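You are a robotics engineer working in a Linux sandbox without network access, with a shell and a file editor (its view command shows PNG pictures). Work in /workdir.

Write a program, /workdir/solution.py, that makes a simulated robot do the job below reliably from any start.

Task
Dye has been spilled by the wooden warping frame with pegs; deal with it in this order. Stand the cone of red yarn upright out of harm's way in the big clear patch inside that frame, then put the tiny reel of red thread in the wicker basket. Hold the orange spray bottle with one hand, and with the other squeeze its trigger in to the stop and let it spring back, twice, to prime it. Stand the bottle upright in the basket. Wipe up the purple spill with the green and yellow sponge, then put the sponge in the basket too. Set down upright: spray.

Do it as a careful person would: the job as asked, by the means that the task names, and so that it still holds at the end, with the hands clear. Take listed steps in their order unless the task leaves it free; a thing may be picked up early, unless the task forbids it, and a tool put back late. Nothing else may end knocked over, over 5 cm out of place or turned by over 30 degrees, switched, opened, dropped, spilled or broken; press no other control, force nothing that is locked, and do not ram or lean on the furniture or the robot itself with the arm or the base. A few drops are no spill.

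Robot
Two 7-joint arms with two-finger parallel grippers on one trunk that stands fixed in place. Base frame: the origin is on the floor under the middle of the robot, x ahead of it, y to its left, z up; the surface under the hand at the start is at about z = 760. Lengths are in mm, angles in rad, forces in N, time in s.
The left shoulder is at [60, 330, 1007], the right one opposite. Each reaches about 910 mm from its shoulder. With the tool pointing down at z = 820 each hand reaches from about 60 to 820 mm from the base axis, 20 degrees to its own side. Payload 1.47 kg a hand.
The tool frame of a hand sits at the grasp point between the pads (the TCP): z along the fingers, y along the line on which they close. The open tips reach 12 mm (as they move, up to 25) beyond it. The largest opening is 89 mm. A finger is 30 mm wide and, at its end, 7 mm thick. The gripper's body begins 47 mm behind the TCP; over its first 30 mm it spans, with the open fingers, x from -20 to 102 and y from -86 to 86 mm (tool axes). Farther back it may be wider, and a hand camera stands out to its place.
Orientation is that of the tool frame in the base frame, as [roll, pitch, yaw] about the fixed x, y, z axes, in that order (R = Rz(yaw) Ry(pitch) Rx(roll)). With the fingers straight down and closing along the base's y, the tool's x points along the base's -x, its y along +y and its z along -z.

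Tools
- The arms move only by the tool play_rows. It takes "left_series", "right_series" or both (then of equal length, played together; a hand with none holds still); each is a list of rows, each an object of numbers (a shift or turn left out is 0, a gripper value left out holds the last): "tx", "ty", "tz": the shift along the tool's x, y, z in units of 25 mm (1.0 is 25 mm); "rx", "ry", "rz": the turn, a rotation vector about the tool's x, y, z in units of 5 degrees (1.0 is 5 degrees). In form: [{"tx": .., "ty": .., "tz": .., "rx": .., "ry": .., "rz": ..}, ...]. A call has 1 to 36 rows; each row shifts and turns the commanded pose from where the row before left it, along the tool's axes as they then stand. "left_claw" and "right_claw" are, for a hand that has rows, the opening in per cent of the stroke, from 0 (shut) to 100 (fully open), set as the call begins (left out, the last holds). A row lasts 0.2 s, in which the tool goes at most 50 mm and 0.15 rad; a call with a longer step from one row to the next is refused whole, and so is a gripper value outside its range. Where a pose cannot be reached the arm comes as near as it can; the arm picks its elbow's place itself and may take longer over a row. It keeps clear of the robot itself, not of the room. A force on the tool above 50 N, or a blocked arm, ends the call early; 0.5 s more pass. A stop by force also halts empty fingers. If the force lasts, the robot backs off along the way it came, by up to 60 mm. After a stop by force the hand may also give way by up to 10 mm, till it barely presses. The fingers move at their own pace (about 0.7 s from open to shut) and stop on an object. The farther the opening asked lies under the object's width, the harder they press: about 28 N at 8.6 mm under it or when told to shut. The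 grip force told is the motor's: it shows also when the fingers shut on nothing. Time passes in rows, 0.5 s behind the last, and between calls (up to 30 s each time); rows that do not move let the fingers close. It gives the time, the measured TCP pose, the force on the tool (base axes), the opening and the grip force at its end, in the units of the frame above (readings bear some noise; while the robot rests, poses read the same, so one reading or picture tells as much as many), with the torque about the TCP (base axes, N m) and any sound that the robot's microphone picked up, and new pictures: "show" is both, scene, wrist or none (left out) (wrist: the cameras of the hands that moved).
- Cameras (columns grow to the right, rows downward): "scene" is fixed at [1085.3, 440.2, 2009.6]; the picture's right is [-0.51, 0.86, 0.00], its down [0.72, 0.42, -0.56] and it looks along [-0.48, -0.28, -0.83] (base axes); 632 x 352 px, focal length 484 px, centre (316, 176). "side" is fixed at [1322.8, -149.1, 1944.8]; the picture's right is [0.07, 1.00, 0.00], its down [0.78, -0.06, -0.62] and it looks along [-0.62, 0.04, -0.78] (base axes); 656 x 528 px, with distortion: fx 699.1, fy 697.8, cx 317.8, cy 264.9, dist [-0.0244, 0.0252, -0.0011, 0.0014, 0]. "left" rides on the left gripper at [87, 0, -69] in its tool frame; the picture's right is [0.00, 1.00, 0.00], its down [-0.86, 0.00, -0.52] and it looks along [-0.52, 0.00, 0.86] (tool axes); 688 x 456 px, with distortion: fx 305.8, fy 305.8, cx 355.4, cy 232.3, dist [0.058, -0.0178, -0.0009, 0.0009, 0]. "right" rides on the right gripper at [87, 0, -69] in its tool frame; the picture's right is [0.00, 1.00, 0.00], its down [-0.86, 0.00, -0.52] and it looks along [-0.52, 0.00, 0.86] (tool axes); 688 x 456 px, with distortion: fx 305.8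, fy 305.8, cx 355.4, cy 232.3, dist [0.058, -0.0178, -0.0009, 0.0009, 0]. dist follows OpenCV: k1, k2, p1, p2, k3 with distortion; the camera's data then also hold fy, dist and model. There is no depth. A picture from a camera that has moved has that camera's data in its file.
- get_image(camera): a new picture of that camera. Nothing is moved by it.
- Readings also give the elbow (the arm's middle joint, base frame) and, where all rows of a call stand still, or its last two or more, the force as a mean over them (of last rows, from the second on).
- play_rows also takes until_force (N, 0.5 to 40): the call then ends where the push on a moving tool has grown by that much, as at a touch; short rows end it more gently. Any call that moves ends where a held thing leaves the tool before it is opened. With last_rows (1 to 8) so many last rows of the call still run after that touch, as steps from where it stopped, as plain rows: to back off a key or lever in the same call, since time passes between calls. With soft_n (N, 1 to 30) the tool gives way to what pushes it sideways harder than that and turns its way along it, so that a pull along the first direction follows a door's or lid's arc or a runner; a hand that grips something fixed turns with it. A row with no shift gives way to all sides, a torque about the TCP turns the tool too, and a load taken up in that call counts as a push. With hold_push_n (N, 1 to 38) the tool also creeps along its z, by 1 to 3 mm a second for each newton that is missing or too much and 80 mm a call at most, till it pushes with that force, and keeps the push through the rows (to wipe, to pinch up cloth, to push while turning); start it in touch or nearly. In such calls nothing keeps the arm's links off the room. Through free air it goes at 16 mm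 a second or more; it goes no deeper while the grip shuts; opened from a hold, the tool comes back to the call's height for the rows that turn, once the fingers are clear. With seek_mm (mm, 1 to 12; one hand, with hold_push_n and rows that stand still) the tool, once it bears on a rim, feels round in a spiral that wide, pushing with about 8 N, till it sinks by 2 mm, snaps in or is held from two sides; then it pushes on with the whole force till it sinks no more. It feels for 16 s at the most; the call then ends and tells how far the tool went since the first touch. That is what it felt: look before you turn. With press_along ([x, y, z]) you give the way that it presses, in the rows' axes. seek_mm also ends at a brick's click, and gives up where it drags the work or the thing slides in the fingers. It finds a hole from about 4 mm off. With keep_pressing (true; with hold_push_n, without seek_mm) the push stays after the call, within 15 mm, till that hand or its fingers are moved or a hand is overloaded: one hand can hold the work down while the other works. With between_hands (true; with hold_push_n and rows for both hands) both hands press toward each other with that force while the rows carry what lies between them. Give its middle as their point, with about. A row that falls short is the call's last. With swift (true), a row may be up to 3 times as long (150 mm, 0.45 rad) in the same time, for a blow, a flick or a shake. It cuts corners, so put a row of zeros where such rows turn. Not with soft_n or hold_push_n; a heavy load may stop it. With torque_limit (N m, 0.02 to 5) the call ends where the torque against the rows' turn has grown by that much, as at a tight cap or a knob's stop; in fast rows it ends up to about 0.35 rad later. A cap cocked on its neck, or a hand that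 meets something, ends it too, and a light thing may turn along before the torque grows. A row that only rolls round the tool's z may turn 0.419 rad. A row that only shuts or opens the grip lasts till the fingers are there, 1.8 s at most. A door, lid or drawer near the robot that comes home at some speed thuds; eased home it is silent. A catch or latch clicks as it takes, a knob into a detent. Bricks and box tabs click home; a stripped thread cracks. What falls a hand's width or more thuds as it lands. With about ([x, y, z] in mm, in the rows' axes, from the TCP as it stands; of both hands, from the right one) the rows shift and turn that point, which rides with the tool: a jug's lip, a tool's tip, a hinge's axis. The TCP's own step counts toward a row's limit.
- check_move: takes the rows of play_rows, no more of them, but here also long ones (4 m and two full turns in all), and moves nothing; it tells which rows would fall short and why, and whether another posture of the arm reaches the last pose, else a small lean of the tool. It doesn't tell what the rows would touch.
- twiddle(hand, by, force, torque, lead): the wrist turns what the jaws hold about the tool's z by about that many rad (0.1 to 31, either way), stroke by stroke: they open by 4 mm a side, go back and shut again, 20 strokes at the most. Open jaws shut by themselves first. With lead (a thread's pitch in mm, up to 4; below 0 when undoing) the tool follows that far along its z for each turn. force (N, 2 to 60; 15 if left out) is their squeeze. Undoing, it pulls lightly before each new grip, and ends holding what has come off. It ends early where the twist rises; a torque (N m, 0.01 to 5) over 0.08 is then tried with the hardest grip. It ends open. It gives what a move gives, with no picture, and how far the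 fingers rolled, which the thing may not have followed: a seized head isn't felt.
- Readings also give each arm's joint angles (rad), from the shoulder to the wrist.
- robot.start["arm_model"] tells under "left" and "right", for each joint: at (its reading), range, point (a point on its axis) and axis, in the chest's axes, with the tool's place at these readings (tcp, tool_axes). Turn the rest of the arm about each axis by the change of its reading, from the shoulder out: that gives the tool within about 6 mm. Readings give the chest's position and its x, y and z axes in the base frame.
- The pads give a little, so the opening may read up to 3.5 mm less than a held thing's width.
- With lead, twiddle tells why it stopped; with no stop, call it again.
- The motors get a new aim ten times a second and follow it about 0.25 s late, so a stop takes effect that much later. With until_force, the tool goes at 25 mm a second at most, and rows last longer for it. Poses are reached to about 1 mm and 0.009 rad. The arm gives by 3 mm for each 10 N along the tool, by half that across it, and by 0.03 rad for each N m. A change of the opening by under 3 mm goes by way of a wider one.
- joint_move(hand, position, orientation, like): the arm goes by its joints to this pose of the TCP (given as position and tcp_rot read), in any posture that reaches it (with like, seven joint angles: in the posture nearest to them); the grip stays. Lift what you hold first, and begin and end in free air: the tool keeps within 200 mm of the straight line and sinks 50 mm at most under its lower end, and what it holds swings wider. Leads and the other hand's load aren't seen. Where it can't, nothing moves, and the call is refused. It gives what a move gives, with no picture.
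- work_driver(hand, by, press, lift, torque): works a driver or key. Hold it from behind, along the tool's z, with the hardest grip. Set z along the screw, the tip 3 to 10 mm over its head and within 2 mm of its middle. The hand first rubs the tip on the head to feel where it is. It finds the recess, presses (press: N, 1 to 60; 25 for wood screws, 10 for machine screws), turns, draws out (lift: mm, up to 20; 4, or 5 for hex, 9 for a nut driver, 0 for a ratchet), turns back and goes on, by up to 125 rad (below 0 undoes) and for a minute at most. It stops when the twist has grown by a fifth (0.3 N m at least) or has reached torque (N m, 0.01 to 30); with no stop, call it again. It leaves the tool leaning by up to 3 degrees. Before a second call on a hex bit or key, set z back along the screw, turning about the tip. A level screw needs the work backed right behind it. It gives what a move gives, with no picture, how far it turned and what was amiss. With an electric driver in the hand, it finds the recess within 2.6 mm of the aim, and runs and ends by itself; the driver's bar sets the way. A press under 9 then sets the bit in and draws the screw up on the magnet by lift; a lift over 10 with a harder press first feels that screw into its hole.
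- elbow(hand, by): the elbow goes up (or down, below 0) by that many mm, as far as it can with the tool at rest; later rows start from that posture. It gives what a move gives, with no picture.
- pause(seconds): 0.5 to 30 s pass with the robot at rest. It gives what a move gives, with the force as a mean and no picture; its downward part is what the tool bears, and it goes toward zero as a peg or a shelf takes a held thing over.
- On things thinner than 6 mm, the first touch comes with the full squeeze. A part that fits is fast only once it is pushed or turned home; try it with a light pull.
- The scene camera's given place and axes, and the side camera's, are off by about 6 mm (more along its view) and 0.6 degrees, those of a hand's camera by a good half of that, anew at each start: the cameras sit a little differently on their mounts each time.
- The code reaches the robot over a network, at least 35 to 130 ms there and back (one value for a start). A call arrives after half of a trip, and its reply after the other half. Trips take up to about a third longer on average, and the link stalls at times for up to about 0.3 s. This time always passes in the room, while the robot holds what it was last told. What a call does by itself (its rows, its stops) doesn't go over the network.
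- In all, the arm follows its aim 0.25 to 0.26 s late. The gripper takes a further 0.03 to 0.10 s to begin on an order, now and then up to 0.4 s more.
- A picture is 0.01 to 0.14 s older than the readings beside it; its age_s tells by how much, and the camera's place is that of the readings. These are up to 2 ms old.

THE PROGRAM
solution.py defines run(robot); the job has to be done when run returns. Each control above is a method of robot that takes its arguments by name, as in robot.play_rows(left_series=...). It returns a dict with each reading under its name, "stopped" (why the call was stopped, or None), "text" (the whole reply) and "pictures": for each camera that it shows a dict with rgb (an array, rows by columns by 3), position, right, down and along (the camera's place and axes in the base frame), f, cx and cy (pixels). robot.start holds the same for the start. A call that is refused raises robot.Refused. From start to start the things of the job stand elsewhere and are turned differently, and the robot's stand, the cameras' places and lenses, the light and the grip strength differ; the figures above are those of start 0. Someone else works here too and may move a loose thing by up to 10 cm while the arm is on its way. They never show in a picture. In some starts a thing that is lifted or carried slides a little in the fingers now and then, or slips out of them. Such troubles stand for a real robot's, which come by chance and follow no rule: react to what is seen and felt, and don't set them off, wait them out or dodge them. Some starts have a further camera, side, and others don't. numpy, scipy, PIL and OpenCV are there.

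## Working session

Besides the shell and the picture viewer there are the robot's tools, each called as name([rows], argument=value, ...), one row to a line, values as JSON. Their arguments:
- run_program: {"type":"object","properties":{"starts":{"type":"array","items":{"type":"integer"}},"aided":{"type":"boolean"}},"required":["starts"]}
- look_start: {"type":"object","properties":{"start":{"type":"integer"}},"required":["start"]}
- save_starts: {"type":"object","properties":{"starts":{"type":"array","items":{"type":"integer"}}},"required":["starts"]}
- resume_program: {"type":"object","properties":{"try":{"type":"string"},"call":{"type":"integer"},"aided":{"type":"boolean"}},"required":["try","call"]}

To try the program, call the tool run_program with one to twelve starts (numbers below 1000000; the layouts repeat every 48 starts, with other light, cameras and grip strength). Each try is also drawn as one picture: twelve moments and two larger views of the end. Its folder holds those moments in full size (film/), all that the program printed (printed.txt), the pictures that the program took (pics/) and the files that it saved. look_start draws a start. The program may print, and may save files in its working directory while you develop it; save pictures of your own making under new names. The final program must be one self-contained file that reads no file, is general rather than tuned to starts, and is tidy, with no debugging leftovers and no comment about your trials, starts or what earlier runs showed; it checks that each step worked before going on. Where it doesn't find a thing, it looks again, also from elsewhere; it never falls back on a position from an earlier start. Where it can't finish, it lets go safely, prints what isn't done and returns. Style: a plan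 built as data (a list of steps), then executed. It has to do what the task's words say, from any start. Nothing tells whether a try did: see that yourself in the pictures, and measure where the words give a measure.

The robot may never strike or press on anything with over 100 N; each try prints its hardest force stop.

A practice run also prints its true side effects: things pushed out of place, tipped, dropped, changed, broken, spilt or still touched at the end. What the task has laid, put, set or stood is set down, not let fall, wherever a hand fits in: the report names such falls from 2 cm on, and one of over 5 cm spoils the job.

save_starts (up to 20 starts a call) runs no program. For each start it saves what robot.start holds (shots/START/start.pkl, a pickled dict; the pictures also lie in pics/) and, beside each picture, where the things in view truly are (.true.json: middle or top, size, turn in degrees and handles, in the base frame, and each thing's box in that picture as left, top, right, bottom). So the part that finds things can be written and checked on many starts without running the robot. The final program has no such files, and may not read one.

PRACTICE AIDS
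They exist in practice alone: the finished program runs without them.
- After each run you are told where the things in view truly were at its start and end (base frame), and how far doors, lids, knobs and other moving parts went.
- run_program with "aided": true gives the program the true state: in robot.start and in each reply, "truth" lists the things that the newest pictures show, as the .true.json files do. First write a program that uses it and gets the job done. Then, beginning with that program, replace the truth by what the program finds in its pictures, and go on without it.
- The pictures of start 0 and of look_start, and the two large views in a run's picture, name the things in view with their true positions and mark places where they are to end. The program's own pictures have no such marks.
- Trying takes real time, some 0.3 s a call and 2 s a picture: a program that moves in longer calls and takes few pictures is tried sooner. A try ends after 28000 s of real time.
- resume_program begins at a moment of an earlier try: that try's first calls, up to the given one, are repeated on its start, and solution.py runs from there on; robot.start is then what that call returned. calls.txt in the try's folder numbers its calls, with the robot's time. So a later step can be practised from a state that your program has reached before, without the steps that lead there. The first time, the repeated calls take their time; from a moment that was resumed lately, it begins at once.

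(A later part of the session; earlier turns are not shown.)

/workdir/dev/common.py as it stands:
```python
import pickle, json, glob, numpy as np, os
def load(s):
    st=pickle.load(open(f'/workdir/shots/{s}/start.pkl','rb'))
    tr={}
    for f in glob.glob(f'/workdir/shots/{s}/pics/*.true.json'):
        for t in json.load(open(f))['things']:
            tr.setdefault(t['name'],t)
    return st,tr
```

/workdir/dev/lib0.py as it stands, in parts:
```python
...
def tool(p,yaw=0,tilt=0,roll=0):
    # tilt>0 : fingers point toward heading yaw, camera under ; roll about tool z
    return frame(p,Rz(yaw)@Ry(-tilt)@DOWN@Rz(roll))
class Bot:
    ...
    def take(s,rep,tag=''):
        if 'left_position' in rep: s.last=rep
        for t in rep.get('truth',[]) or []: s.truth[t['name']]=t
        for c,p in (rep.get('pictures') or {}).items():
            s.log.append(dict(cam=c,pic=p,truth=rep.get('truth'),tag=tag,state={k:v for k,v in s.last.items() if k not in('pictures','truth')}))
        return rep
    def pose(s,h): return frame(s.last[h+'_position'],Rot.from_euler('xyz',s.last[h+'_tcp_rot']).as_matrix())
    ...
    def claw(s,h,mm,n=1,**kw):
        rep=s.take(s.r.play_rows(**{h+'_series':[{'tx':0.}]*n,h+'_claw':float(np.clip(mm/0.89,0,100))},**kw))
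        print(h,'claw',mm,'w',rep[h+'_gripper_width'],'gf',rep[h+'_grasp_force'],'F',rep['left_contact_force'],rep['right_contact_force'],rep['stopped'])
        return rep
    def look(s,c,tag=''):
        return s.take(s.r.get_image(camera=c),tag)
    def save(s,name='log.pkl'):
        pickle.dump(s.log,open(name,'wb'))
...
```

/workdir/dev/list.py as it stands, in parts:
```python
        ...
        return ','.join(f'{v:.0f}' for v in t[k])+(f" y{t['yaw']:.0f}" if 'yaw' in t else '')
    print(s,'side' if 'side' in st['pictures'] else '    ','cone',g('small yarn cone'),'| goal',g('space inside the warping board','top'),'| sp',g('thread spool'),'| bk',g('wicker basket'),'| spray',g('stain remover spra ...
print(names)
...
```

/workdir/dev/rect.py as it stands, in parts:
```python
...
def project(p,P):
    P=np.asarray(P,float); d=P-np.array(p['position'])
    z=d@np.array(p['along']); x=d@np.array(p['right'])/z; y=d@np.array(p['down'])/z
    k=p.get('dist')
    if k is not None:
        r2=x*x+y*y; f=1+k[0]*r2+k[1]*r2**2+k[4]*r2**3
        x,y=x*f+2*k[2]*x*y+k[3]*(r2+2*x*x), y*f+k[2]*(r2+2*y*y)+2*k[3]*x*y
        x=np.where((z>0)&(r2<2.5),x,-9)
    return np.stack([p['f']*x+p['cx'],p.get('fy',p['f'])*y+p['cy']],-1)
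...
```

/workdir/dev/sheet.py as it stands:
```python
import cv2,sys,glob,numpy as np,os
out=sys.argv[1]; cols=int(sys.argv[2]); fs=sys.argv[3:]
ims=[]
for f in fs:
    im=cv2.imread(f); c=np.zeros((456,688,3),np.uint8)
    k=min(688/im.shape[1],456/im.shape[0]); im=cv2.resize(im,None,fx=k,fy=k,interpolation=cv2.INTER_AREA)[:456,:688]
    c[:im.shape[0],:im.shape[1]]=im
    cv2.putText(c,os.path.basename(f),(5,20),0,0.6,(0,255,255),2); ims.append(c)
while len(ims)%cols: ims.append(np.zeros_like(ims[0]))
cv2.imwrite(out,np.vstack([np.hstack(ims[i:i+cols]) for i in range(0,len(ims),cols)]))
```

View /workdir/dev/r.png

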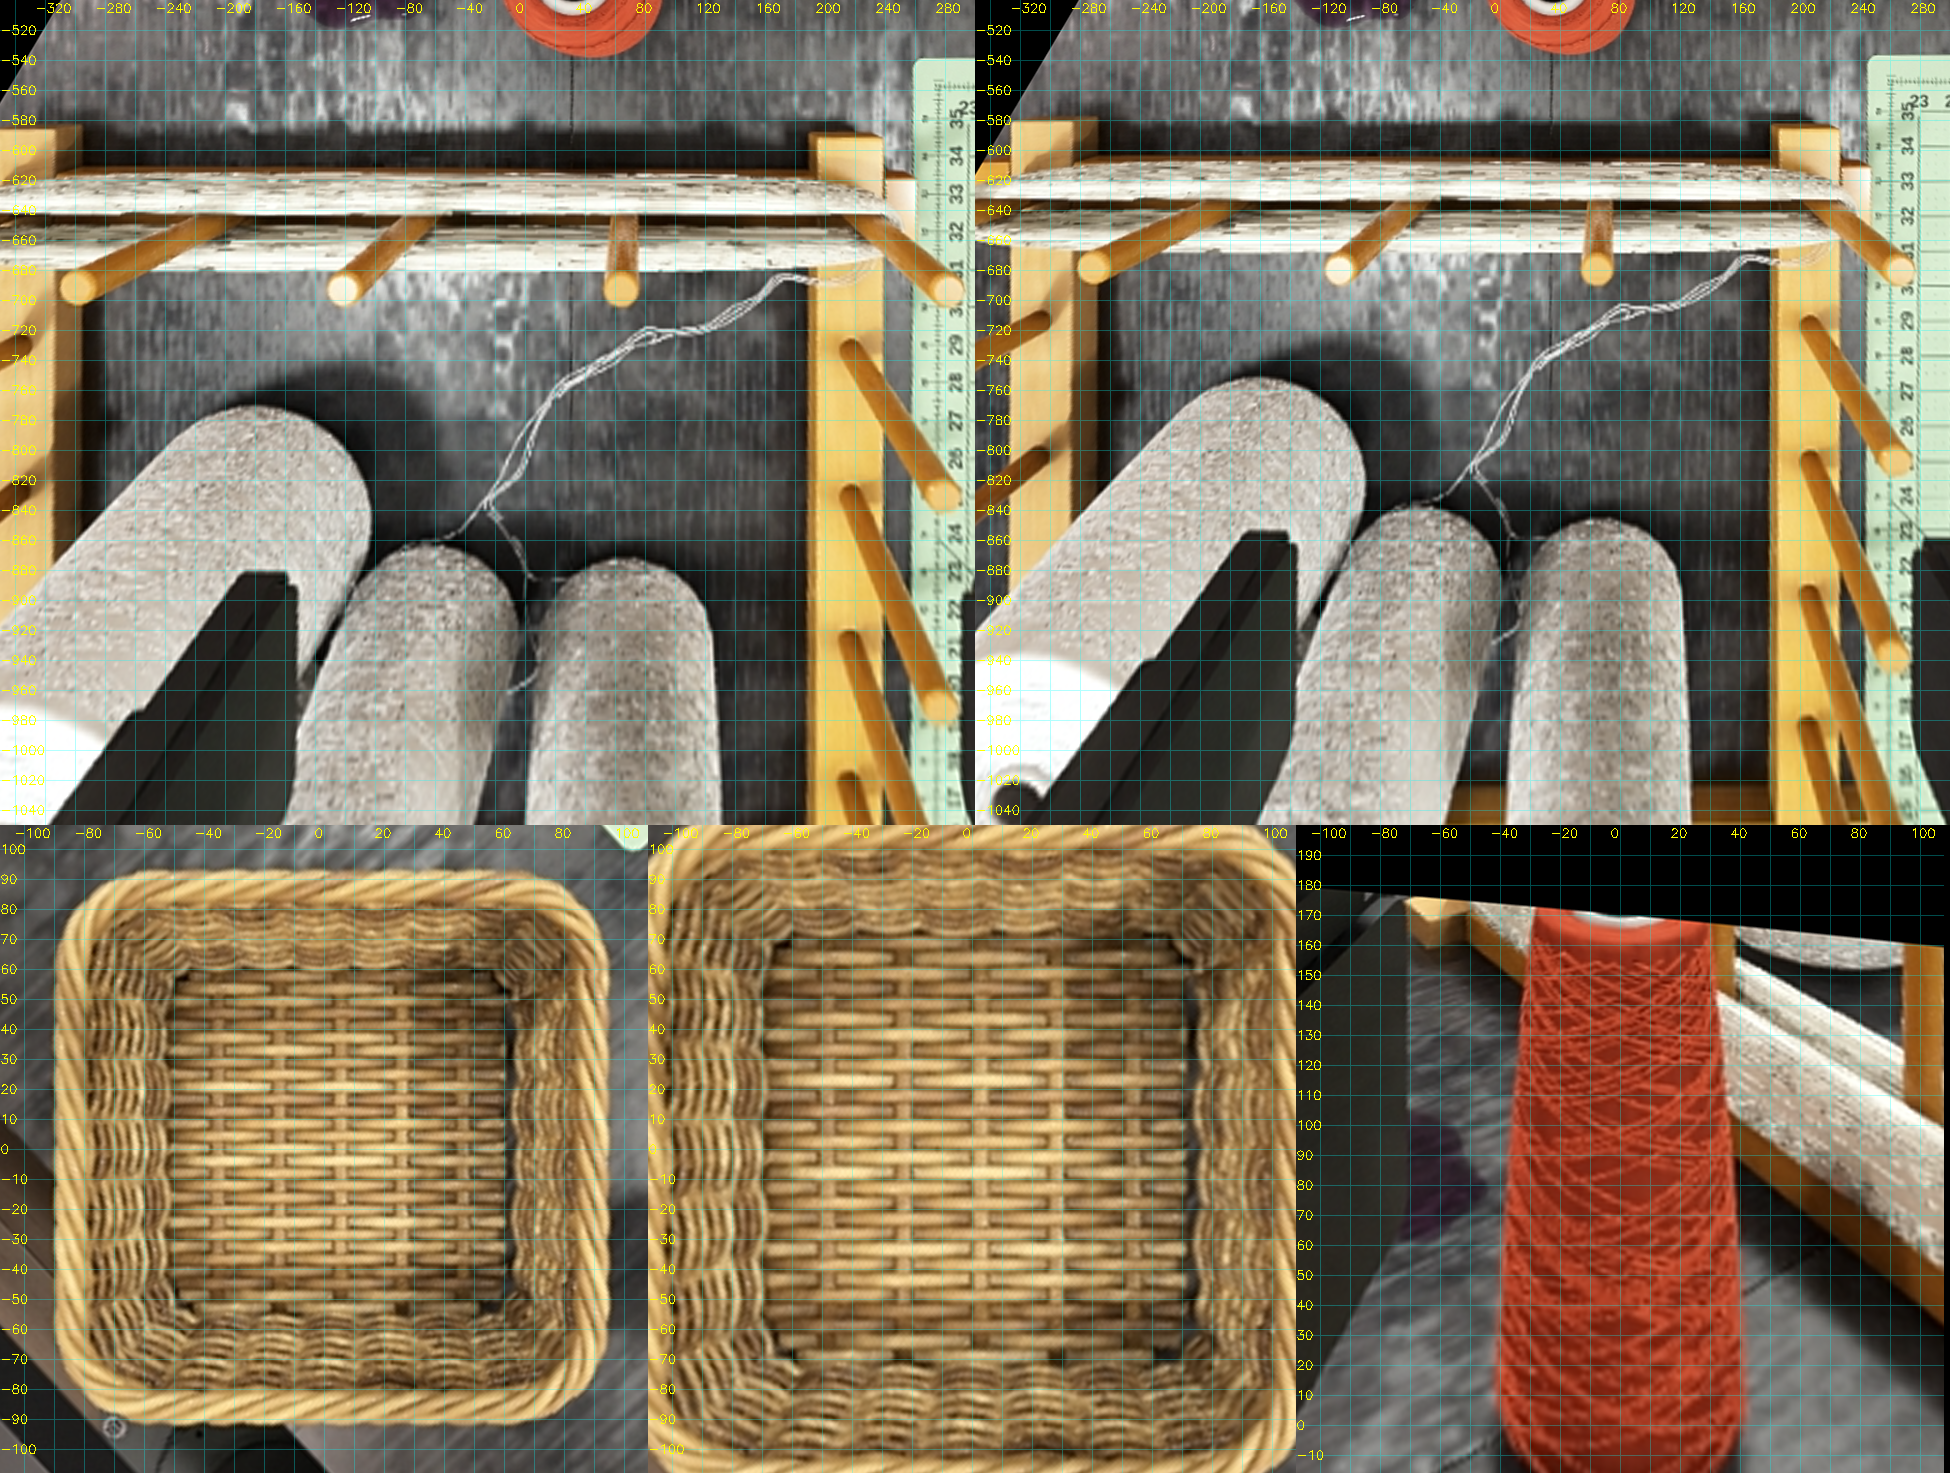

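```bash
cd /workdir/dev; cat > colours.py <<'E'
from common import *
from rect import project
import cv2
from scipy.spatial.transform import Rotation as Rot
def ring(rx,ry,z,n=16,cx=0):
    a=np.arange(n)*2*np.pi/n; return np.c_[cx+rx*np.cos(a),ry*np.sin(a),np.full(n,z)]
def box(x0,x1,y0,y1,z0,z1): return np.array([[x,y,z] for x in(x0,x1) for y in(y0,y1) for z in(z0,z1)],float)
def parts(tr):
    out=[]
    def put(P,c,yaw,cl):
        out.append((cl,Rot.from_euler('z',yaw,degrees=True).apply(P)+[c[0],c[1],760]))
    t=tr['small yarn cone']; put(np.r_[ring(41,41,0),ring(30,30,150)],t['centre'],0,'cone'); put(np.r_[ring(30,30,150),ring(29,29,172)],t['centre'],0,'x')
    t=tr['thread spool']; put(np.r_[ring(12,12,3),ring(12,12,40)],t['centre'],0,'thread'); put(ring(14,14,43),t['centre'],0,'flange')
    t=tr['wicker basket']; put(np.r_[box(-72,72,-72,72,0,1),box(-86,86,-86,86,80,88)],t['centre'],t['yaw'],'basket')
    t=tr['stain remover spray']
    if t['tilt']==0:
        y=t['yaw']+180
        put(np.r_[ring(40,26,0,cx=-9.5),ring(40,26,60,cx=-9.5)],t['centre'],y,'label')
        put(np.r_[ring(40,26,62,cx=-9.5),ring(40,26,80,cx=-9.5),ring(13,13,137,cx=-9.5)],t['centre'],y,'body')
        put(np.r_[ring(16,16,161,cx=-9.5),ring(16,16,181,cx=-9.5)],t['centre'],y,'collar')
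        put(box(-40,35,-12,12,197,223),t['centre'],y,'head')
        put(box(36,49,-8,8,206,222),t['centre'],y,'nozzle')
    t=tr['sponge']; c=np.array(t['corners'])
    out.append(('spongeside',np.r_[np.c_[c[:,:2],np.full(4,761)],np.c_[c[:,:2],np.full(4,780)]]))
    out.append(('spongetop',np.r_[np.c_[c[:,:2],np.full(4,783)],np.c_[c[:,:2],np.full(4,792)]]))
    return out
rows={}
for s in range(60):
    st,tr=load(s); ps=parts(tr)
    for cam,p in st['pictures'].items():
        im=p['rgb'].astype(float)+2; h,w=im.shape[:2]
        lab=np.full((h,w),-1,np.int16)
        g=np.array(tr['space inside the warping board']['top'])
        X,Y=np.meshgrid(np.arange(g[0]-480,g[0]-180,6),np.arange(-600,400,6)); uv=project(p,np.c_[X.ravel(),Y.ravel(),np.full(X.size,760)]).round().astype(int)
        uv=uv[(uv[:,0]>=0)&(uv[:,0]<w)&(uv[:,1]>=0)&(uv[:,1]<h)]
        tab=im[uv[:,1],uv[:,0]]
        L=np.log(im[::4,::4].reshape(-1,3)); ch=L-L.mean(1,keepdims=True)
        ok=(np.abs(ch).max(1)<0.25)&(L.mean(1)>np.log(35))&(L.max(1)<np.log(250))
        wb=np.exp(np.median(ch[ok],0))
        rows.setdefault('wb',[]).append([*wb,np.median(tab.mean(1))])
        im/=wb
        order=sorted(range(len(ps)),key=lambda i:-np.linalg.norm(ps[i][1].mean(0)-p['position']))
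        for i in order:
            uv=project(p,ps[i][1])
            if (uv[:,0]<-1500).any(): continue
            cv2.fillConvexPoly(lab,cv2.convexHull(uv.round().astype(np.int32)),i)
        hsv=cv2.cvtColor((im/255).astype(np.float32),cv2.COLOR_RGB2HSV)
        hsv[...,0]=(hsv[...,0]+90)%360-90
        for i,(cl,_) in enumerate(ps):
            m=cv2.erode((lab==i).astype(np.uint8),np.ones((5,5)))>0
            if m.sum()>8:
                v=hsv[m]; rows.setdefault(cl,[]).append(np.r_[np.percentile(v,[10,50,90],axis=0).T.ravel()])
np.set_printoptions(precision=2,suppress=True,linewidth=200)
for k,v in rows.items():
    v=np.array(v); print(k,len(v)); print(np.percentile(v,[5,25,50,75,95],axis=0))
E
python3 colours.py
```

```text
wb 240
[[  0.95   0.99   0.94  58.32]
 [  0.98   1.     0.97  73.58]
 [  1.     1.     0.99  87.5 ]
 [  1.02   1.01   1.01 100.33]
 [  1.06   1.02   1.05 115.67]]
cone 240
[[ 8.57  9.81 10.5   0.21  0.73  0.79  0.21  0.49  0.57]
 [ 9.39 10.28 10.95  0.64  0.74  0.81  0.42  0.55  0.65]
 [ 9.77 10.55 11.26  0.7   0.76  0.83  0.48  0.62  0.71]
 [10.1  10.91 11.6   0.72  0.77  0.86  0.54  0.66  0.76]
 [10.59 11.35 12.56  0.74  0.78  0.9   0.61  0.73  0.82]]
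x 240
[[-6.68  9.42 10.25  0.05  0.52  0.74  0.13  0.49  0.64]
 [ 3.51 10.01 11.25  0.07  0.66  0.78  0.19  0.59  0.73]
 [ 8.29 10.45 14.07  0.09  0.69  0.8   0.29  0.64  0.79]
 [ 9.51 11.03 19.71  0.11  0.71  0.81  0.4   0.71  0.85]
 [10.36 12.06 38.48  0.15  0.73  0.85  0.52  0.78  0.91]]
flange 183
[[-74.82 -21.89   4.1    0.     0.01   0.02   0.2    0.36   0.72]
 [-35.25   9.94  30.49   0.01   0.02   0.04   0.4    0.83   0.87]
 [  2.04  30.14 211.25   0.02   0.03   0.05   0.66   0.91   0.94]
 [ 17.68 215.14 239.73   0.03   0.05   0.1    0.77   0.97   1.  ]
 [217.23 242.08 261.43   0.08   0.16   0.58   0.9    1.02   1.03]]
basket 198
[[29.17 32.57 35.05  0.28  0.42  0.53  0.21  0.41  0.59]
 [30.23 33.72 36.49  0.33  0.45  0.57  0.28  0.46  0.68]
 [31.59 34.87 37.43  0.35  0.46  0.61  0.32  0.52  0.74]
 [32.64 35.52 38.31  0.37  0.47  0.66  0.37  0.58  0.81]
 [33.4  36.29 39.63  0.39  0.49  0.83  0.44  0.64  0.91]]
label 200
[[ -0.55  21.83  24.71   0.01   0.05   0.67   0.14   0.38   0.53]
 [ 17.05  23.83  26.58   0.03   0.16   0.87   0.28   0.47   0.63]
 [ 20.67  24.67  29.62   0.13   0.73   0.91   0.36   0.55   0.69]
 [ 22.5   25.81  40.55   0.31   0.84   0.93   0.44   0.62   0.76]
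 [ 23.9   32.06 214.78   0.59   0.9    0.97   0.56   0.71   0.86]]
body 189
[[20.78 24.59 26.6   0.23  0.83  0.87  0.39  0.55  0.65]
 [23.91 25.75 27.91  0.69  0.85  0.88  0.56  0.67  0.74]
 [24.85 26.66 28.89  0.81  0.86  0.89  0.62  0.73  0.8 ]
 [25.97 27.82 30.07  0.84  0.87  0.9   0.7   0.79  0.86]
 [27.4  29.6  31.61  0.86  0.89  0.91  0.79  0.87  0.93]]
collar 169
[[ 16.35  26.81  31.77   0.02   0.08   0.68   0.25   0.44   0.56]
 [ 25.62  31.54  34.7    0.15   0.78   0.9    0.41   0.6    0.7 ]
 [ 28.16  33.37  35.78   0.61   0.86   0.93   0.51   0.67   0.76]
 [ 30.84  34.87  37.54   0.76   0.89   0.94   0.62   0.74   0.83]
 [ 33.73  37.51 135.77   0.82   0.92   0.96   0.72   0.81   0.9 ]]
head 170
[[-54.83  19.41  30.47   0.     0.01   0.02   0.21   0.53   0.71]
 [ 13.72  31.03  66.43   0.01   0.02   0.04   0.46   0.69   0.88]
 [ 25.54  49.73 209.93   0.02   0.03   0.08   0.62   0.79   0.94]
 [ 35.9  210.63 229.02   0.03   0.05   0.15   0.72   0.87   0.99]
 [211.56 224.38 247.9    0.07   0.1    0.66   0.83   0.99   1.03]]
spongetop 236
[[ 49.76 129.17 131.49   0.27   0.37   0.41   0.26   0.34   0.38]
 [125.3  130.98 133.03   0.33   0.39   0.42   0.34   0.4    0.44]
 [128.85 132.8  134.64   0.34   0.4    0.43   0.41   0.45   0.49]
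 [131.58 134.87 136.43   0.36   0.41   0.45   0.47   0.51   0.54]
 [135.09 137.35 139.53   0.37   0.42   0.57   0.55   0.58   0.61]]
thread 189
[[-45.18  -0.56   1.32   0.02   0.05   0.25   0.17   0.26   0.37]
 [ -3.57   1.07   2.81   0.04   0.42   0.78   0.27   0.36   0.46]
 [  0.24   1.92   4.3    0.15   0.73   0.82   0.33   0.42   0.58]
 [  1.55   2.87  12.64   0.4    0.81   0.84   0.4    0.48   0.76]
 [  3.69  11.96 243.28   0.66   0.83   0.86   0.48   0.59   0.96]]
spongeside 135
[[ 31.97  43.8   45.89   0.11   0.36   0.45   0.11   0.16   0.3 ]
 [ 44.53  46.05  47.78   0.37   0.47   0.56   0.26   0.4    0.47]
 [ 46.32  47.96  50.06   0.47   0.55   0.59   0.41   0.49   0.55]
 [ 48.72  50.54  59.77   0.54   0.59   0.63   0.51   0.56   0.65]
 [ 64.61 100.89 131.05   0.58   0.62   0.76   0.6    0.67   0.8 ]]
nozzle 112
[[-35.39  25.14  32.91   0.02   0.08   0.13   0.22   0.34   0.39]
 [ 25.47  32.33  37.57   0.07   0.37   0.65   0.35   0.55   0.73]
 [ 29.66  35.94  42.48   0.31   0.56   0.87   0.53   0.72   0.88]
 [ 33.42  39.22  45.49   0.57   0.76   0.91   0.65   0.84   0.97]
 [ 36.49  45.07 240.33   0.69   0.86   0.95   0.78   0.98   1.03]]
```

```bash
cd /workdir/dev; cat >> lib0.py <<'E'
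class Bot2(Bot):
    def __init__(s,robot):
        super().__init__(robot); s.cmd={h:s.pose(h) for h in('left','right')}
    def go(s,h,B,mm=40,rad=0.12,quiet=False,**kw):
        rows=s.rows(s.cmd[h],B,mm,rad)
        for i in range(0,len(rows),36):
            rep=s.take(s.r.play_rows(**{h+'_series':rows[i:i+36]},**kw))
            if rep['stopped']: break
        P=s.pose(h); s.cmd[h]=P if rep['stopped'] or 'hold_push_n' in kw else B
        if not quiet: print(h,'->',B[:3,3].round(),'err',(P[:3,3]-B[:3,3]).round(1),round(np.degrees(Rot.from_matrix(P[:3,:3].T@B[:3,:3]).magnitude()),2),'q',rep[h+'_joint angles'],'F',rep[h+'_contact_force'],'w',rep[h+'_gripper_width'],'stop',rep['stopped'], [k for k in rep if not k.startswith(('left_','right_','chest','left joints','right joints')) and k not in('stopped','text','clock','truth','pictures')])
        return rep
    def by(s,h,d,**kw):
        T=s.cmd[h].copy(); T[:3,3]+=d; return s.go(h,T,**kw)
E
cat > e2.py <<'E'
def run(robot):
    b=Bot2(robot)
    # cone with the camera on top
    b.go('left',tool([440,80,1080],-20,0,0))
    b.go('left',tool([440,80,1080],-20,0,-90))
    b.go('left',tool([440,80,1080],-20,0,-179))
    G=tool([491,50,905],-25,38,-179.9)
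    up=G.copy(); up[:3,3]-=80*G[:3,2]
    b.go('left',up); b.look('left','cone pre')
    b.go('left',G,until_force=5); b.look('left','cone at')
    b.claw('left',0)
    b.by('left',[0,0,30],mm=15); print(robot.pause(seconds=1)['text']); b.look('left','cone held')
    b.by('left',[0,0,150])
    b.go('left',tool([750,70,1085],-21,38,-179.9)); b.look('left','cone over'); b.look('side')
    print(b.truth['small yarn cone'])
    b.by('left',[0,0,-165])
    r=b.by('left',[0,0,-30],mm=3,until_force=4); print(r['text']); b.look('side'); print(b.truth['small yarn cone'])
    b.by('left',[0,0,0]); b.by('left',[0,0,0])
    b.claw('left',89)
    b.by('left',-80*b.cmd['left'][:3,2]); b.look('left','cone done'); print(b.truth['small yarn cone'])
    b.go('left',tool([450,150,1100],-20,0,-179)); b.go('left',tool([450,150,1100],-20,0,-90)); b.go('left',tool([400,100,1050],0,0,0))
    # look at the left gripper
    b.go('right',tool([400,-250,1050],0,0)); b.go('right',tool([400,-250,1050],0,0,89))
    b.go('right',tool([400,-150,1100],90,59,179.9)); b.look('right','gripper side'); b.look('side')
    b.go('left',tool([400,100,1050],90,0,0)); b.look('right','gripper front')
    b.claw('left',55);b.look('right','gripper front 55'); b.look('left','55')
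    b.claw('left',24);b.look('right','gripper front 24'); b.look('left','24')
    b.claw('left',89)
    b.go('left',tool([400,100,1050],179,0,0)); b.look('right','gripper side2')
    b.go('left',tool([400,100,950],179,0,0)); b.look('right','gripper side2')
    b.save()
E
cat lib0.py e2.py > ../solution.py
```

```text
(no output)
```

run_program(starts=[0], aided=true)

```text
start 0: the program ran to its end; ended at 59 s after 44 calls; force stops 0; side effects: sponge was laid on the spill, not wiped over it; picture: runs/005_start0/film.png
truly, at the start (base frame, mm): small yarn cone middle [491.0, 50.0, 847.0], turned -134.0 degrees; space inside the warping board top [750.0, 70.0, 760.0], turned -90.0 degrees; thread spool middle [454.0, -265.0, 781.0], turned 68.0 degrees; wicker basket middle [361.0, 256.0, 805.0], turned -43.0 degrees; stain remover spray middle [323.0, -446.0, 872.0], turned 180.0 degrees; stain remover spray trigger middle [354.0, -446.0, 940.0], turned to -0.0 degrees (shut 0.0, open 20.0); basket top [361.0, 256.0, 768.0], turned -43.0 degrees; sponge middle [329.0, 7.0, 776.0]; taut yarn hank middle [626.0, -50.0, 813.0], turned -90.0 degrees; yarn snippet middle [738.0, 55.0, 761.0]; yarn end middle [762.0, 82.0, 769.0]; yarn end middle [756.0, 57.0, 770.0]
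truly, at the end (base frame, mm): small yarn cone middle [750.0, 71.0, 847.0], turned -130.0 degrees; space inside the warping board top [750.0, 70.0, 760.0], turned -90.0 degrees; thread spool middle [454.0, -265.0, 781.0], turned 68.0 degrees; wicker basket middle [361.0, 256.0, 805.0], turned -43.0 degrees; stain remover spray middle [323.0, -446.0, 872.0], turned 180.0 degrees; stain remover spray trigger middle [354.0, -446.0, 940.0], turned to -0.0 degrees (shut 0.0, open 20.0); basket top [361.0, 256.0, 768.0], turned -43.0 degrees; sponge middle [329.0, 7.0, 776.0]; taut yarn hank middle [626.0, -50.0, 813.0], turned -90.0 degrees; yarn end middle [755.0, 57.0, 770.0]; yarn end middle [762.0, 83.0, 769.0]
truly, parts that move: stain remover spray trigger turns from 0 (shut) to 20 (open) degrees: -0 at the start, -0 to -0 on the way, -0 at the end
0, 1.0]]
stopped in row 8 (left hand): the force on the tool changed by as much as was asked; the commanded pose now lies on the row's line, as far along as the tool got
{'name': 'small yarn cone', 'centre': [749.0, 70.0, 847.0], 'size': [82.0, 82.0, 174.0], 'yaw': -130.0, 'tilt': 0, 'foot_top_z': [760.0, 935.0]}
left -> [750.  70. 905.] err [ 0.  -0.2  0. ] 0.11 q [0.833, 0.723, -0.552, 1.58, 0.859, 0.342, -0.583] F [0.3, 0.5, -0.6] w 65.6 stop None []
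left -> [750.  70. 905.] err [ 0.  -0.2  0. ] 0.11 q [0.833, 0.723, -0.552, 1.58, 0.859, 0.342, -0.583] F [0.5, -0.1, 1.0] w 65.6 stop None []
left claw 89 w 88.8 gf 0.1 F [-0.6, -0.1, 0.1] [0.5, 0.0, -0.2] None
left -> [704.  88. 968.] err [-1.8 -1.1 -1.1] 0.11 q [0.993, 0.48, -0.686, 1.801, 0.724, 0.358, -0.511] F [0.6, 0.5, -0.9] w 88.8 stop None []
{'name': 'small yarn cone', 'centre': [750.0, 71.0, 847.0], 'size': [82.0, 82.0, 174.0], 'yaw': -130.0, 'tilt': 1, 'foot_top_z': [760.0, 935.0]}
left -> [ 450.  150. 1100.] err [-2.8  0.3 -2. ] 0.2 q [1.482, -0.3, -0.885, 1.848, -0.236, 1.487, 0.272] F [0.0, 0.3, -1.0] w 88.8 stop None []
left -> [ 450.  150. 1100.] err [-0.5 -0.6 -0.7] 0.19 q [1.822, -0.471, -1.086, 1.817, -0.412, 1.557, -1.129] F [-0.3, -0.4, -0.5] w 88.8 stop None []
left -> [ 400.  100. 1050.] err [-0.7 -1.2  0.2] 0.25 q [2.072, -0.728, -1.075, 2.0, -0.623, 1.55, -1.998] F [-0.4, -0.6, -0.9] w 88.8 stop None []
right -> [ 400. -250. 1050.] err [-0.5  0.6 -0.2] 0.19 q [1.527, -0.871, -0.867, 2.183, -0.625, 1.604, -2.286] F [-0.5, -1.1, -0.7] w 89.2 stop None []
right -> [ 400. -250. 1050.] err [-0.1  0.3  0.5] 0.31 q [1.164, -0.621, -0.7, 2.204, -0.389, 1.452, -0.97] F [-0.8, -0.3, 0.1] w 89.2 stop None []
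right -> [ 400. -150. 1100.] err [ 0.3 -0.3  1. ] 0.25 q [1.339, -1.087, -0.991, 2.457, 0.068, 0.892, -1.155] F [0.5, -0.4, 0.8] w 89.2 stop None []
left -> [ 400.  100. 1050.] err [-0.4 -1.2 -0.7] 0.25 q [1.733, -0.438, -0.937, 2.032, -0.356, 1.395, -0.656] F [0.4, -0.1, 0.3] w 88.8 stop None []
left claw 55 w 54.8 gf 0.0 F [-0.6, -0.3, -0.8] [-0.4, -1.1, 0.1] None
left claw 24 w 24.1 gf 0.0 F [0.4, 0.1, 0.4] [0.2, 0.0, -0.6] None
left claw 89 w 88.6 gf 0.0 F [-0.5, 0.1, 0.3] [0.0, -0.2, -0.2] None
left -> [ 400.  100. 1050.] err [-0.6 -1.1  0.3] 0.05 q [1.412, -0.318, -0.702, 2.042, -0.208, 1.351, 0.763] F [0.1, -0.5, 0.5] w 88.6 stop None []
left -> [400. 100. 950.] err [-1.  -0.7  0.2] 0.15 q [1.424, -0.253, -0.78, 2.278, -0.202, 1.058, 0.745] F [1.0, -0.2, -0.2] w 88.6 stop None []
```

```bash
cd /workdir/dev; grep -v '^right_\|^chest\|elbow' ../runs/005_start0/printed.txt | head -42 | cut -c1-260; P=../runs/005_start0/pics; ls $P/*.png | xargs -n1 basename | tr '\n' ' '; python3 sheet.py s1.png 3 $(ls $P/*.png | grep -v 000_ | head -9); python3 sheet.py s2.png 3 $(ls $P/*.png | grep -v 000_ | tail -n +10)
```

```text
left -> [ 440.   80. 1080.] err [0.4 0.5 0.2] 0.22 q [2.093, -0.412, -1.251, 1.791, -0.389, 1.492, -2.594] F [1.0, 0.7, 0.0] w 89.0 stop None []
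left -> [ 440.   80. 1080.] err [0.7 0.4 0.1] 0.15 q [1.751, -0.18, -1.07, 1.801, -0.159, 1.431, -1.208] F [0.5, -0.3, 0.3] w 89.0 stop None []
left -> [ 440.   80. 1080.] err [0.7 0.4 0. ] 0.13 q [1.541, -0.133, -0.895, 1.805, -0.103, 1.421, 0.3] F [0.3, -0.1, 1.0] w 89.0 stop None []
left -> [446.  71. 968.] err [0.6 0.3 0.2] 0.27 q [1.173, -0.377, -0.63, 2.59, -0.979, 0.312, 0.932] F [0.5, -0.5, -0.6] w 89.0 stop None []
left -> [491.  50. 905.] err [ 1.9  0.3 -1.3] 0.34 q [1.119, 0.028, -0.674, 2.463, -1.042, -0.01, 1.063] F [0.0, -0.7, -0.5] w 89.0 stop None []
left claw 0 w 65.6 gf 28.0 F [-1.8, 0.3, 2.4] [0.1, -0.5, -0.4] None
left -> [491.  50. 935.] err [ 0.1 -0.2 -1.6] 0.14 q [1.136, -0.08, -0.646, 2.48, -0.852, 0.094, 0.86] F [-0.3, -0.7, -1.2] w 65.6 stop None []
clock: 18.1
left_position: [491.3, 49.5, 933.8]
left_tcp_rot: [3.141, -0.663, -0.44]
left_contact_force: [-0.3, 0.7, -2.0]
left_mean force: [-0.09, -0.2, -1.66]
left_moment: [-0.02, 0.07, 0.05]
left_gripper_width: 65.6
left_grasp_force: 27.9
left_joint angles: [1.134, -0.08, -0.644, 2.48, -0.855, 0.094, 0.866]
left -> [ 491.   50. 1085.] err [-2.   0.2 -0.5] 0.14 q [1.319, -0.403, -0.646, 2.274, -0.646, 0.614, 0.616] F [-0.4, -0.1, -2.2] w 65.6 stop None []
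left -> [ 750.   70. 1085.] err [0.3 0.8 0.5] 0.21 q [0.929, 0.578, -0.798, 1.354, 0.621, 0.738, -0.344] F [0.5, -0.3, -0.8] w 65.6 stop None []
{'name': 'small yarn cone', 'centre': [748.0, 71.0, 1028.0], 'size': [82.0, 82.0, 174.0], 'yaw': -130.0, 'tilt': 0, 'foot_top_z': [941.0, 1116.0]}
left -> [750.  70. 920.] err [-1.5 -0.3 -0.1] 0.09 q [0.857, 0.698, -0.586, 1.587, 0.841, 0.37, -0.562] F [0.5, 0.3, -1.0] w 65.6 stop None []
left -> [750.  70. 890.] err [ 0.4  0.  14.8] 0.09 q [0.833, 0.721, -0.552, 1.581, 0.86, 0.342, -0.585] F [0.9, 0.0, -0.1] w 65.6 stop stopped in row 8 (left hand): the force on the tool changed by as much as was asked; the commanded pose now lies on the row's
clock: 27.1
left_position: [750.4, 70.0, 904.8]
left_tcp_rot: [3.141, -0.663, -0.368]
left_contact_force: [0.9, 0.0, -0.1]
left_moment: [0.03, -0.06, 0.0]
left_gripper_width: 65.6
left_grasp_force: 27.9
left_joint angles: [0.833, 0.721, -0.552, 1.581, 0.86, 0.342, -0.585]
left joints allow a turn about the tool's z of: [3.665, -3.84]
stopped in row 8 (left hand): the force on the tool changed by as much as was asked; the commanded pose now lies on the row's line, as far along as the tool got
{'name': 'small yarn cone', 'centre': [749.0, 70.0, 847.0], 'size': [82.0, 82.0, 174.0], 'yaw': -130.0, 'tilt': 0, 'foot_top_z': [760.0, 935.0]}
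left -> [750.  70. 905.] err [ 0.  -0.2  0. ] 0.11 q [0.833, 0.723, -0.552, 1.58, 0.859, 0.342, -0.583] F [0.3, 0.5, -0.6] w 65.6 stop None []
left -> [750.  70. 905.] err [ 0.  -0.2  0. ] 0.11 q [0.833, 0.723, -0.552, 1.58, 0.859, 0.342, -0.583] F [0.5, -0.1, 1.0] w 65.6 stop None []
left claw 89 w 88.8 gf 0.1 F [-0.6, -0.1, 0.1] [0.5, 0.0, -0.2] None
left -> [704.  88. 968.] err [-1.8 -1.1 -1.1] 0.11 q [0.993, 0.48, -0.686, 1.801, 0.724, 0.358, -0.511] F [0.6, 0.5, -0.9] w 88.8 stop None []
{'name': 'small yarn cone', 'centre': [750.0, 71.0, 847.0], 'size': [82.0, 82.0, 174.0], 'yaw': -130.0, 'tilt': 1, 'foot_top_z': [760.0, 935.0]}
left -> [ 450.  150. 1100.] err [-2.8  0.3 -2. ] 0.2 q [1.482, -0.3, -0.885, 1.848, -0.236, 1.487, 0.272] F [0.0, 0.3, -1.0] w 88.8 stop None []
left -> [ 450.  150. 1100.] err [-0.5 -0.6 -0.7] 0.19 q [1.822, -0.471, -1.086, 1.817, -0.412, 1.557, -1.129] F [-0.3, -0.4, -0.5] w 88.8 stop None []
left -> [ 400.  100. 1050.] err [-0.7 -1.2  0.2] 0.25 q [2.072, -0.728, -1.075, 2.0, -0.623, 1.55, -1.998] F [-0.4, -0.6, -0.9] w 88.8 stop None []
right -> [ 400. -250. 1050.] err [-0.5  0.6 -0.2] 0.19 q [1.527, -0.871, -0.867, 2.183, -0.625, 1.604, -2.286] F [-0.5, -1.1, -0.7] w 89.2 stop None []
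right -> [ 400. -250. 1050.] err [-0.1  0.3  0.5] 0.31 q [1.164, -0.621, -0.7, 2.204, -0.389, 1.452, -0.97] F [-0.8, -0.3, 0.1] w 89.2 stop None []
000_left.png 000_right.png 000_scene.png 000_side.png 006_left.png 009_left.png 013_left.png 017_left.png 018_side.png 022_side.png 028_left.png 037_right.png 038_side.png 041_right.png 043_right.png 044_left.png 046_right.png 047_left.png 051_right.png 053_right.png 
```

View /workdir/dev/s1.png

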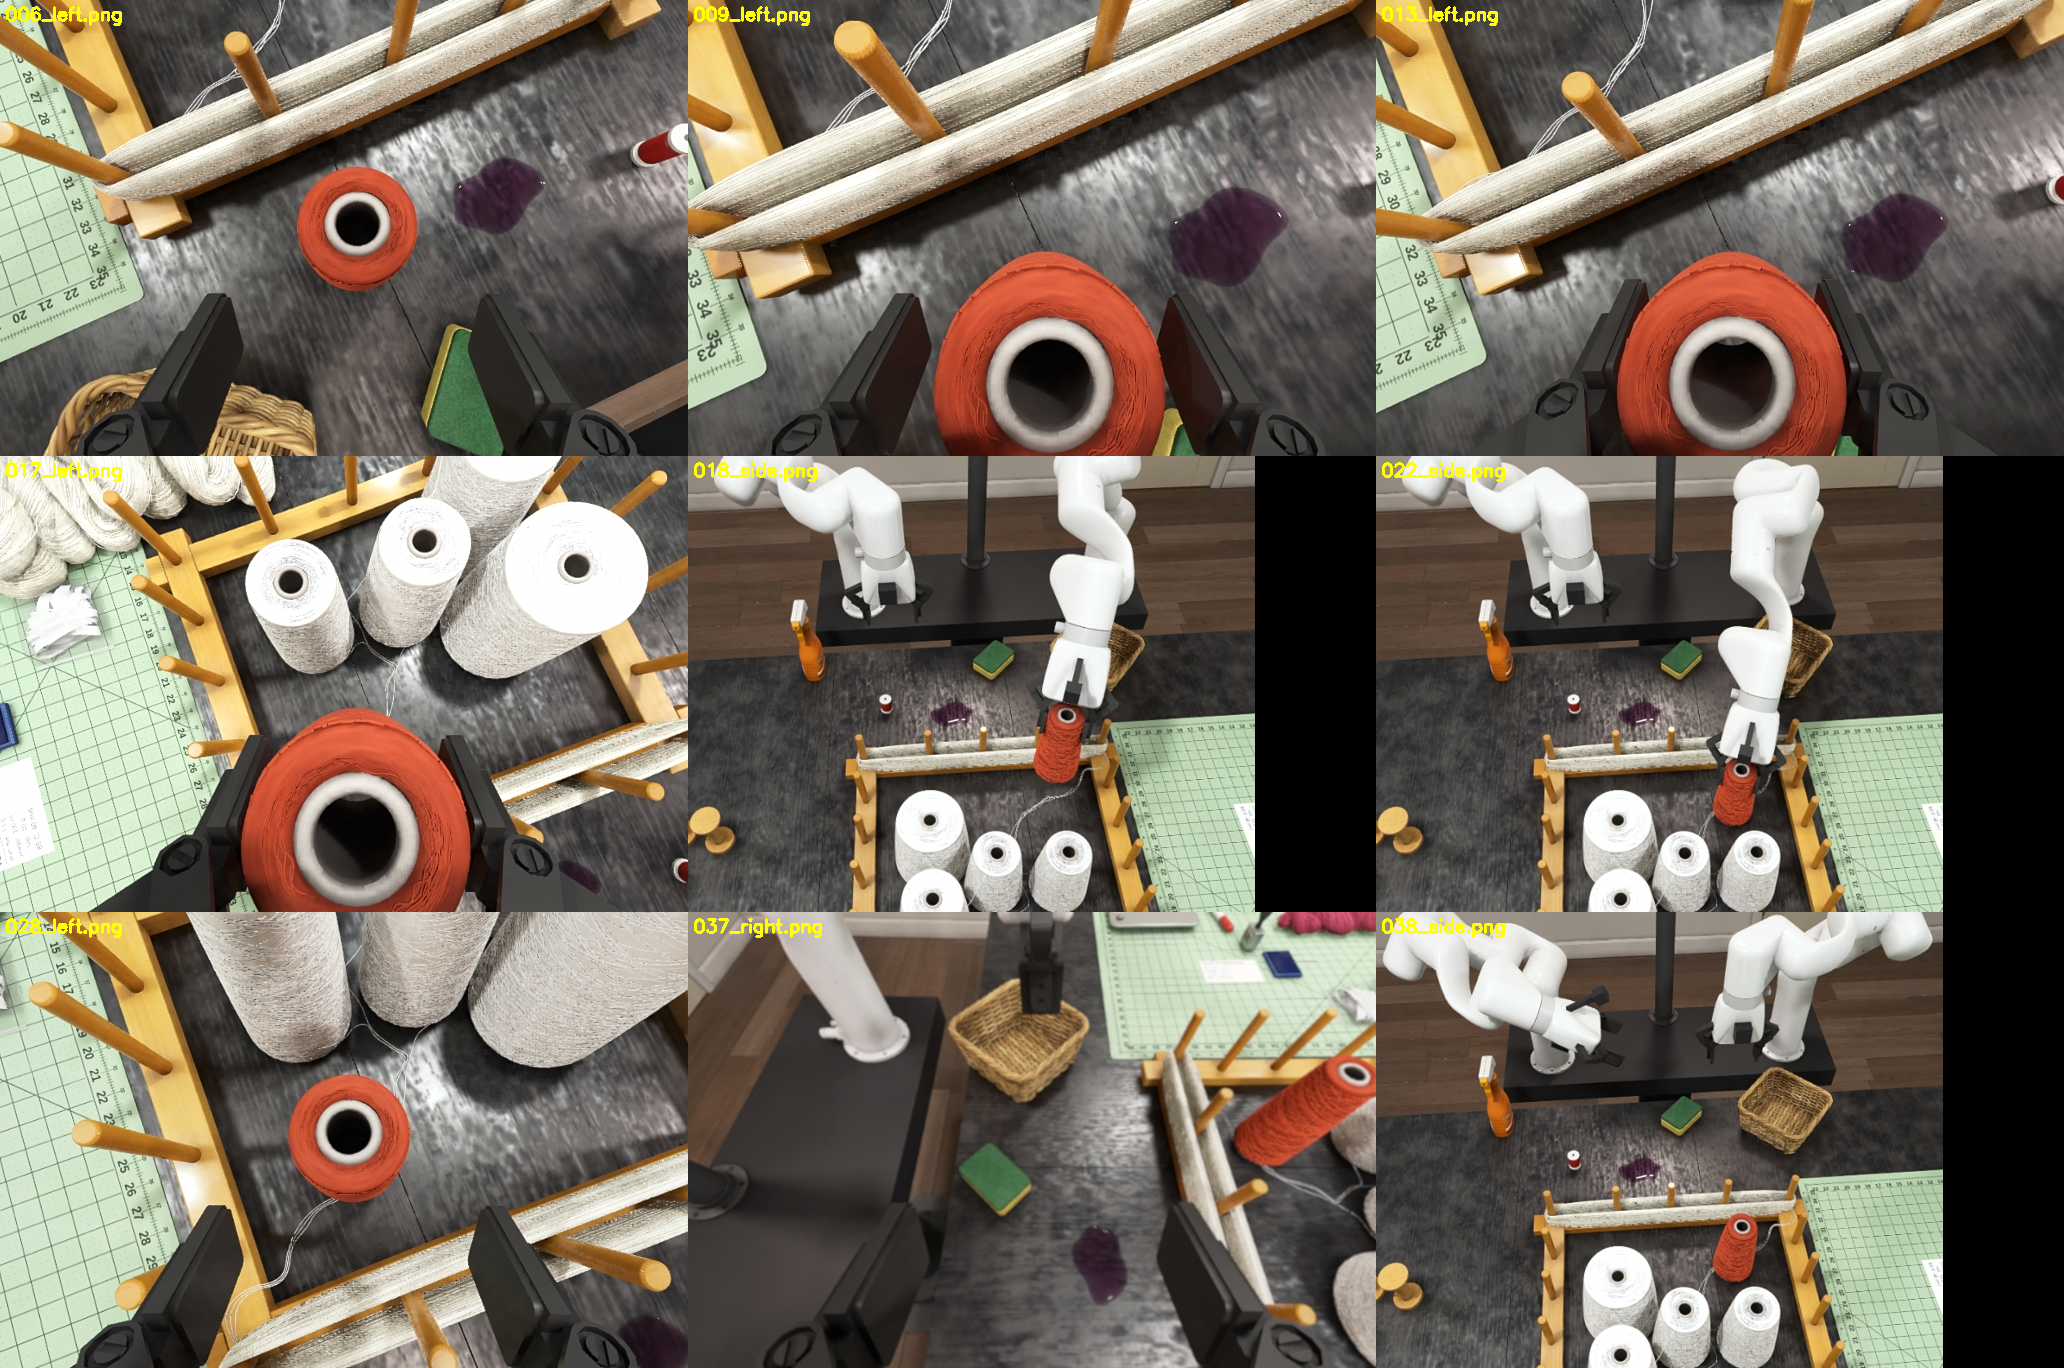

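```bash
cd /workdir/dev; cat > e3.py <<'E'
def run(robot):
    b=Bot2(robot)
    def trig(): 
        t=b.truth['stain remover spray']; print('   ',t['centre'],t['yaw'],t['tilt'],b.truth['stain remover spray trigger']['now'])
    # bottle: right hand to the middle
    b.go('left',tool([300,400,1150]))
    b.go('right',tool([313.5,-446,1080],0,0))
    b.go('right',tool([313.5,-446,975],0,0),until_force=5); b.look('right','at bottle')
    b.claw('right',0); b.by('right',[0,0,30],mm=15); print(robot.pause(seconds=1)['right_mean force']); b.look('right','held'); trig()
    b.go('right',tool([380,-150,1005],0,0)); b.look('right'); trig()
    r=b.by('right',[0,0,-35],mm=3,until_force=4); b.claw('right',89); b.by('right',[0,0,110]); b.look('right'); trig()
    b.go('right',tool([400,-400,1100],0,0))
    b.go('left',tool([380,-150,1085],0,0))
    b.go('left',tool([380,-150,975],0,0),until_force=5); b.claw('left',0); b.by('left',[0,0,20],mm=10)
    b.go('left',tool([400,-100,995],0,0));b.look('left'); trig()
    for y in (-90,-180,-270): b.go('right',tool([400,-400,1100],y,0))
    b.go('right',tool([400,-300,1120],90,59)); b.look('right','gripper side')
    b.go('right',tool([415,-220,937],90,90)); b.look('right','pre squeeze'); b.look('side'); b.look('scene')
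    b.go('right',tool([415,-100,937],90,90),until_force=5); b.look('right','at squeeze'); b.look('side'); trig()
    for w,x in [(66,415),(60,413.5),(56,412),(52,410.5),(48,410.5),(40,410.5),(0,410.5),(75,415),(0,410.5),(75,415)]:
        b.go('right',tool([x,-100,937],90,90),right_claw=w/0.89,quiet=True)
        r=b.take(robot.pause(seconds=0.6)); print(w,r['right_gripper_width'],r['right_grasp_force'],r['right_mean force'],r['left_mean force'])
        b.look('right','sq'); trig()
    b.go('right',tool([415,-220,937],90,90)); b.look('right','post squeeze'); trig()
    b.by('left',[0,0,-25],mm=3,until_force=4); b.claw('left',89); b.by('left',[0,0,130]); b.look('left'); trig()
    b.go('left',tool([400,50,1100],0,0))
    b.go('right',tool([400,-150,1220],90,59)); b.look('right','gripper side')
    b.go('left',tool([400,50,1100],90,0,0)); b.look('right','gripper front')
    b.claw('left',55);b.look('right','gripper front 55')
    b.claw('left',24);b.look('right','gripper front 24')
    b.claw('left',89)
    b.go('left',tool([400,50,1100],179,0,0)); b.look('right','gripper side2')
    b.save()
E
cat lib0.py e3.py > ../solution.py
```

```text
(no output)
```

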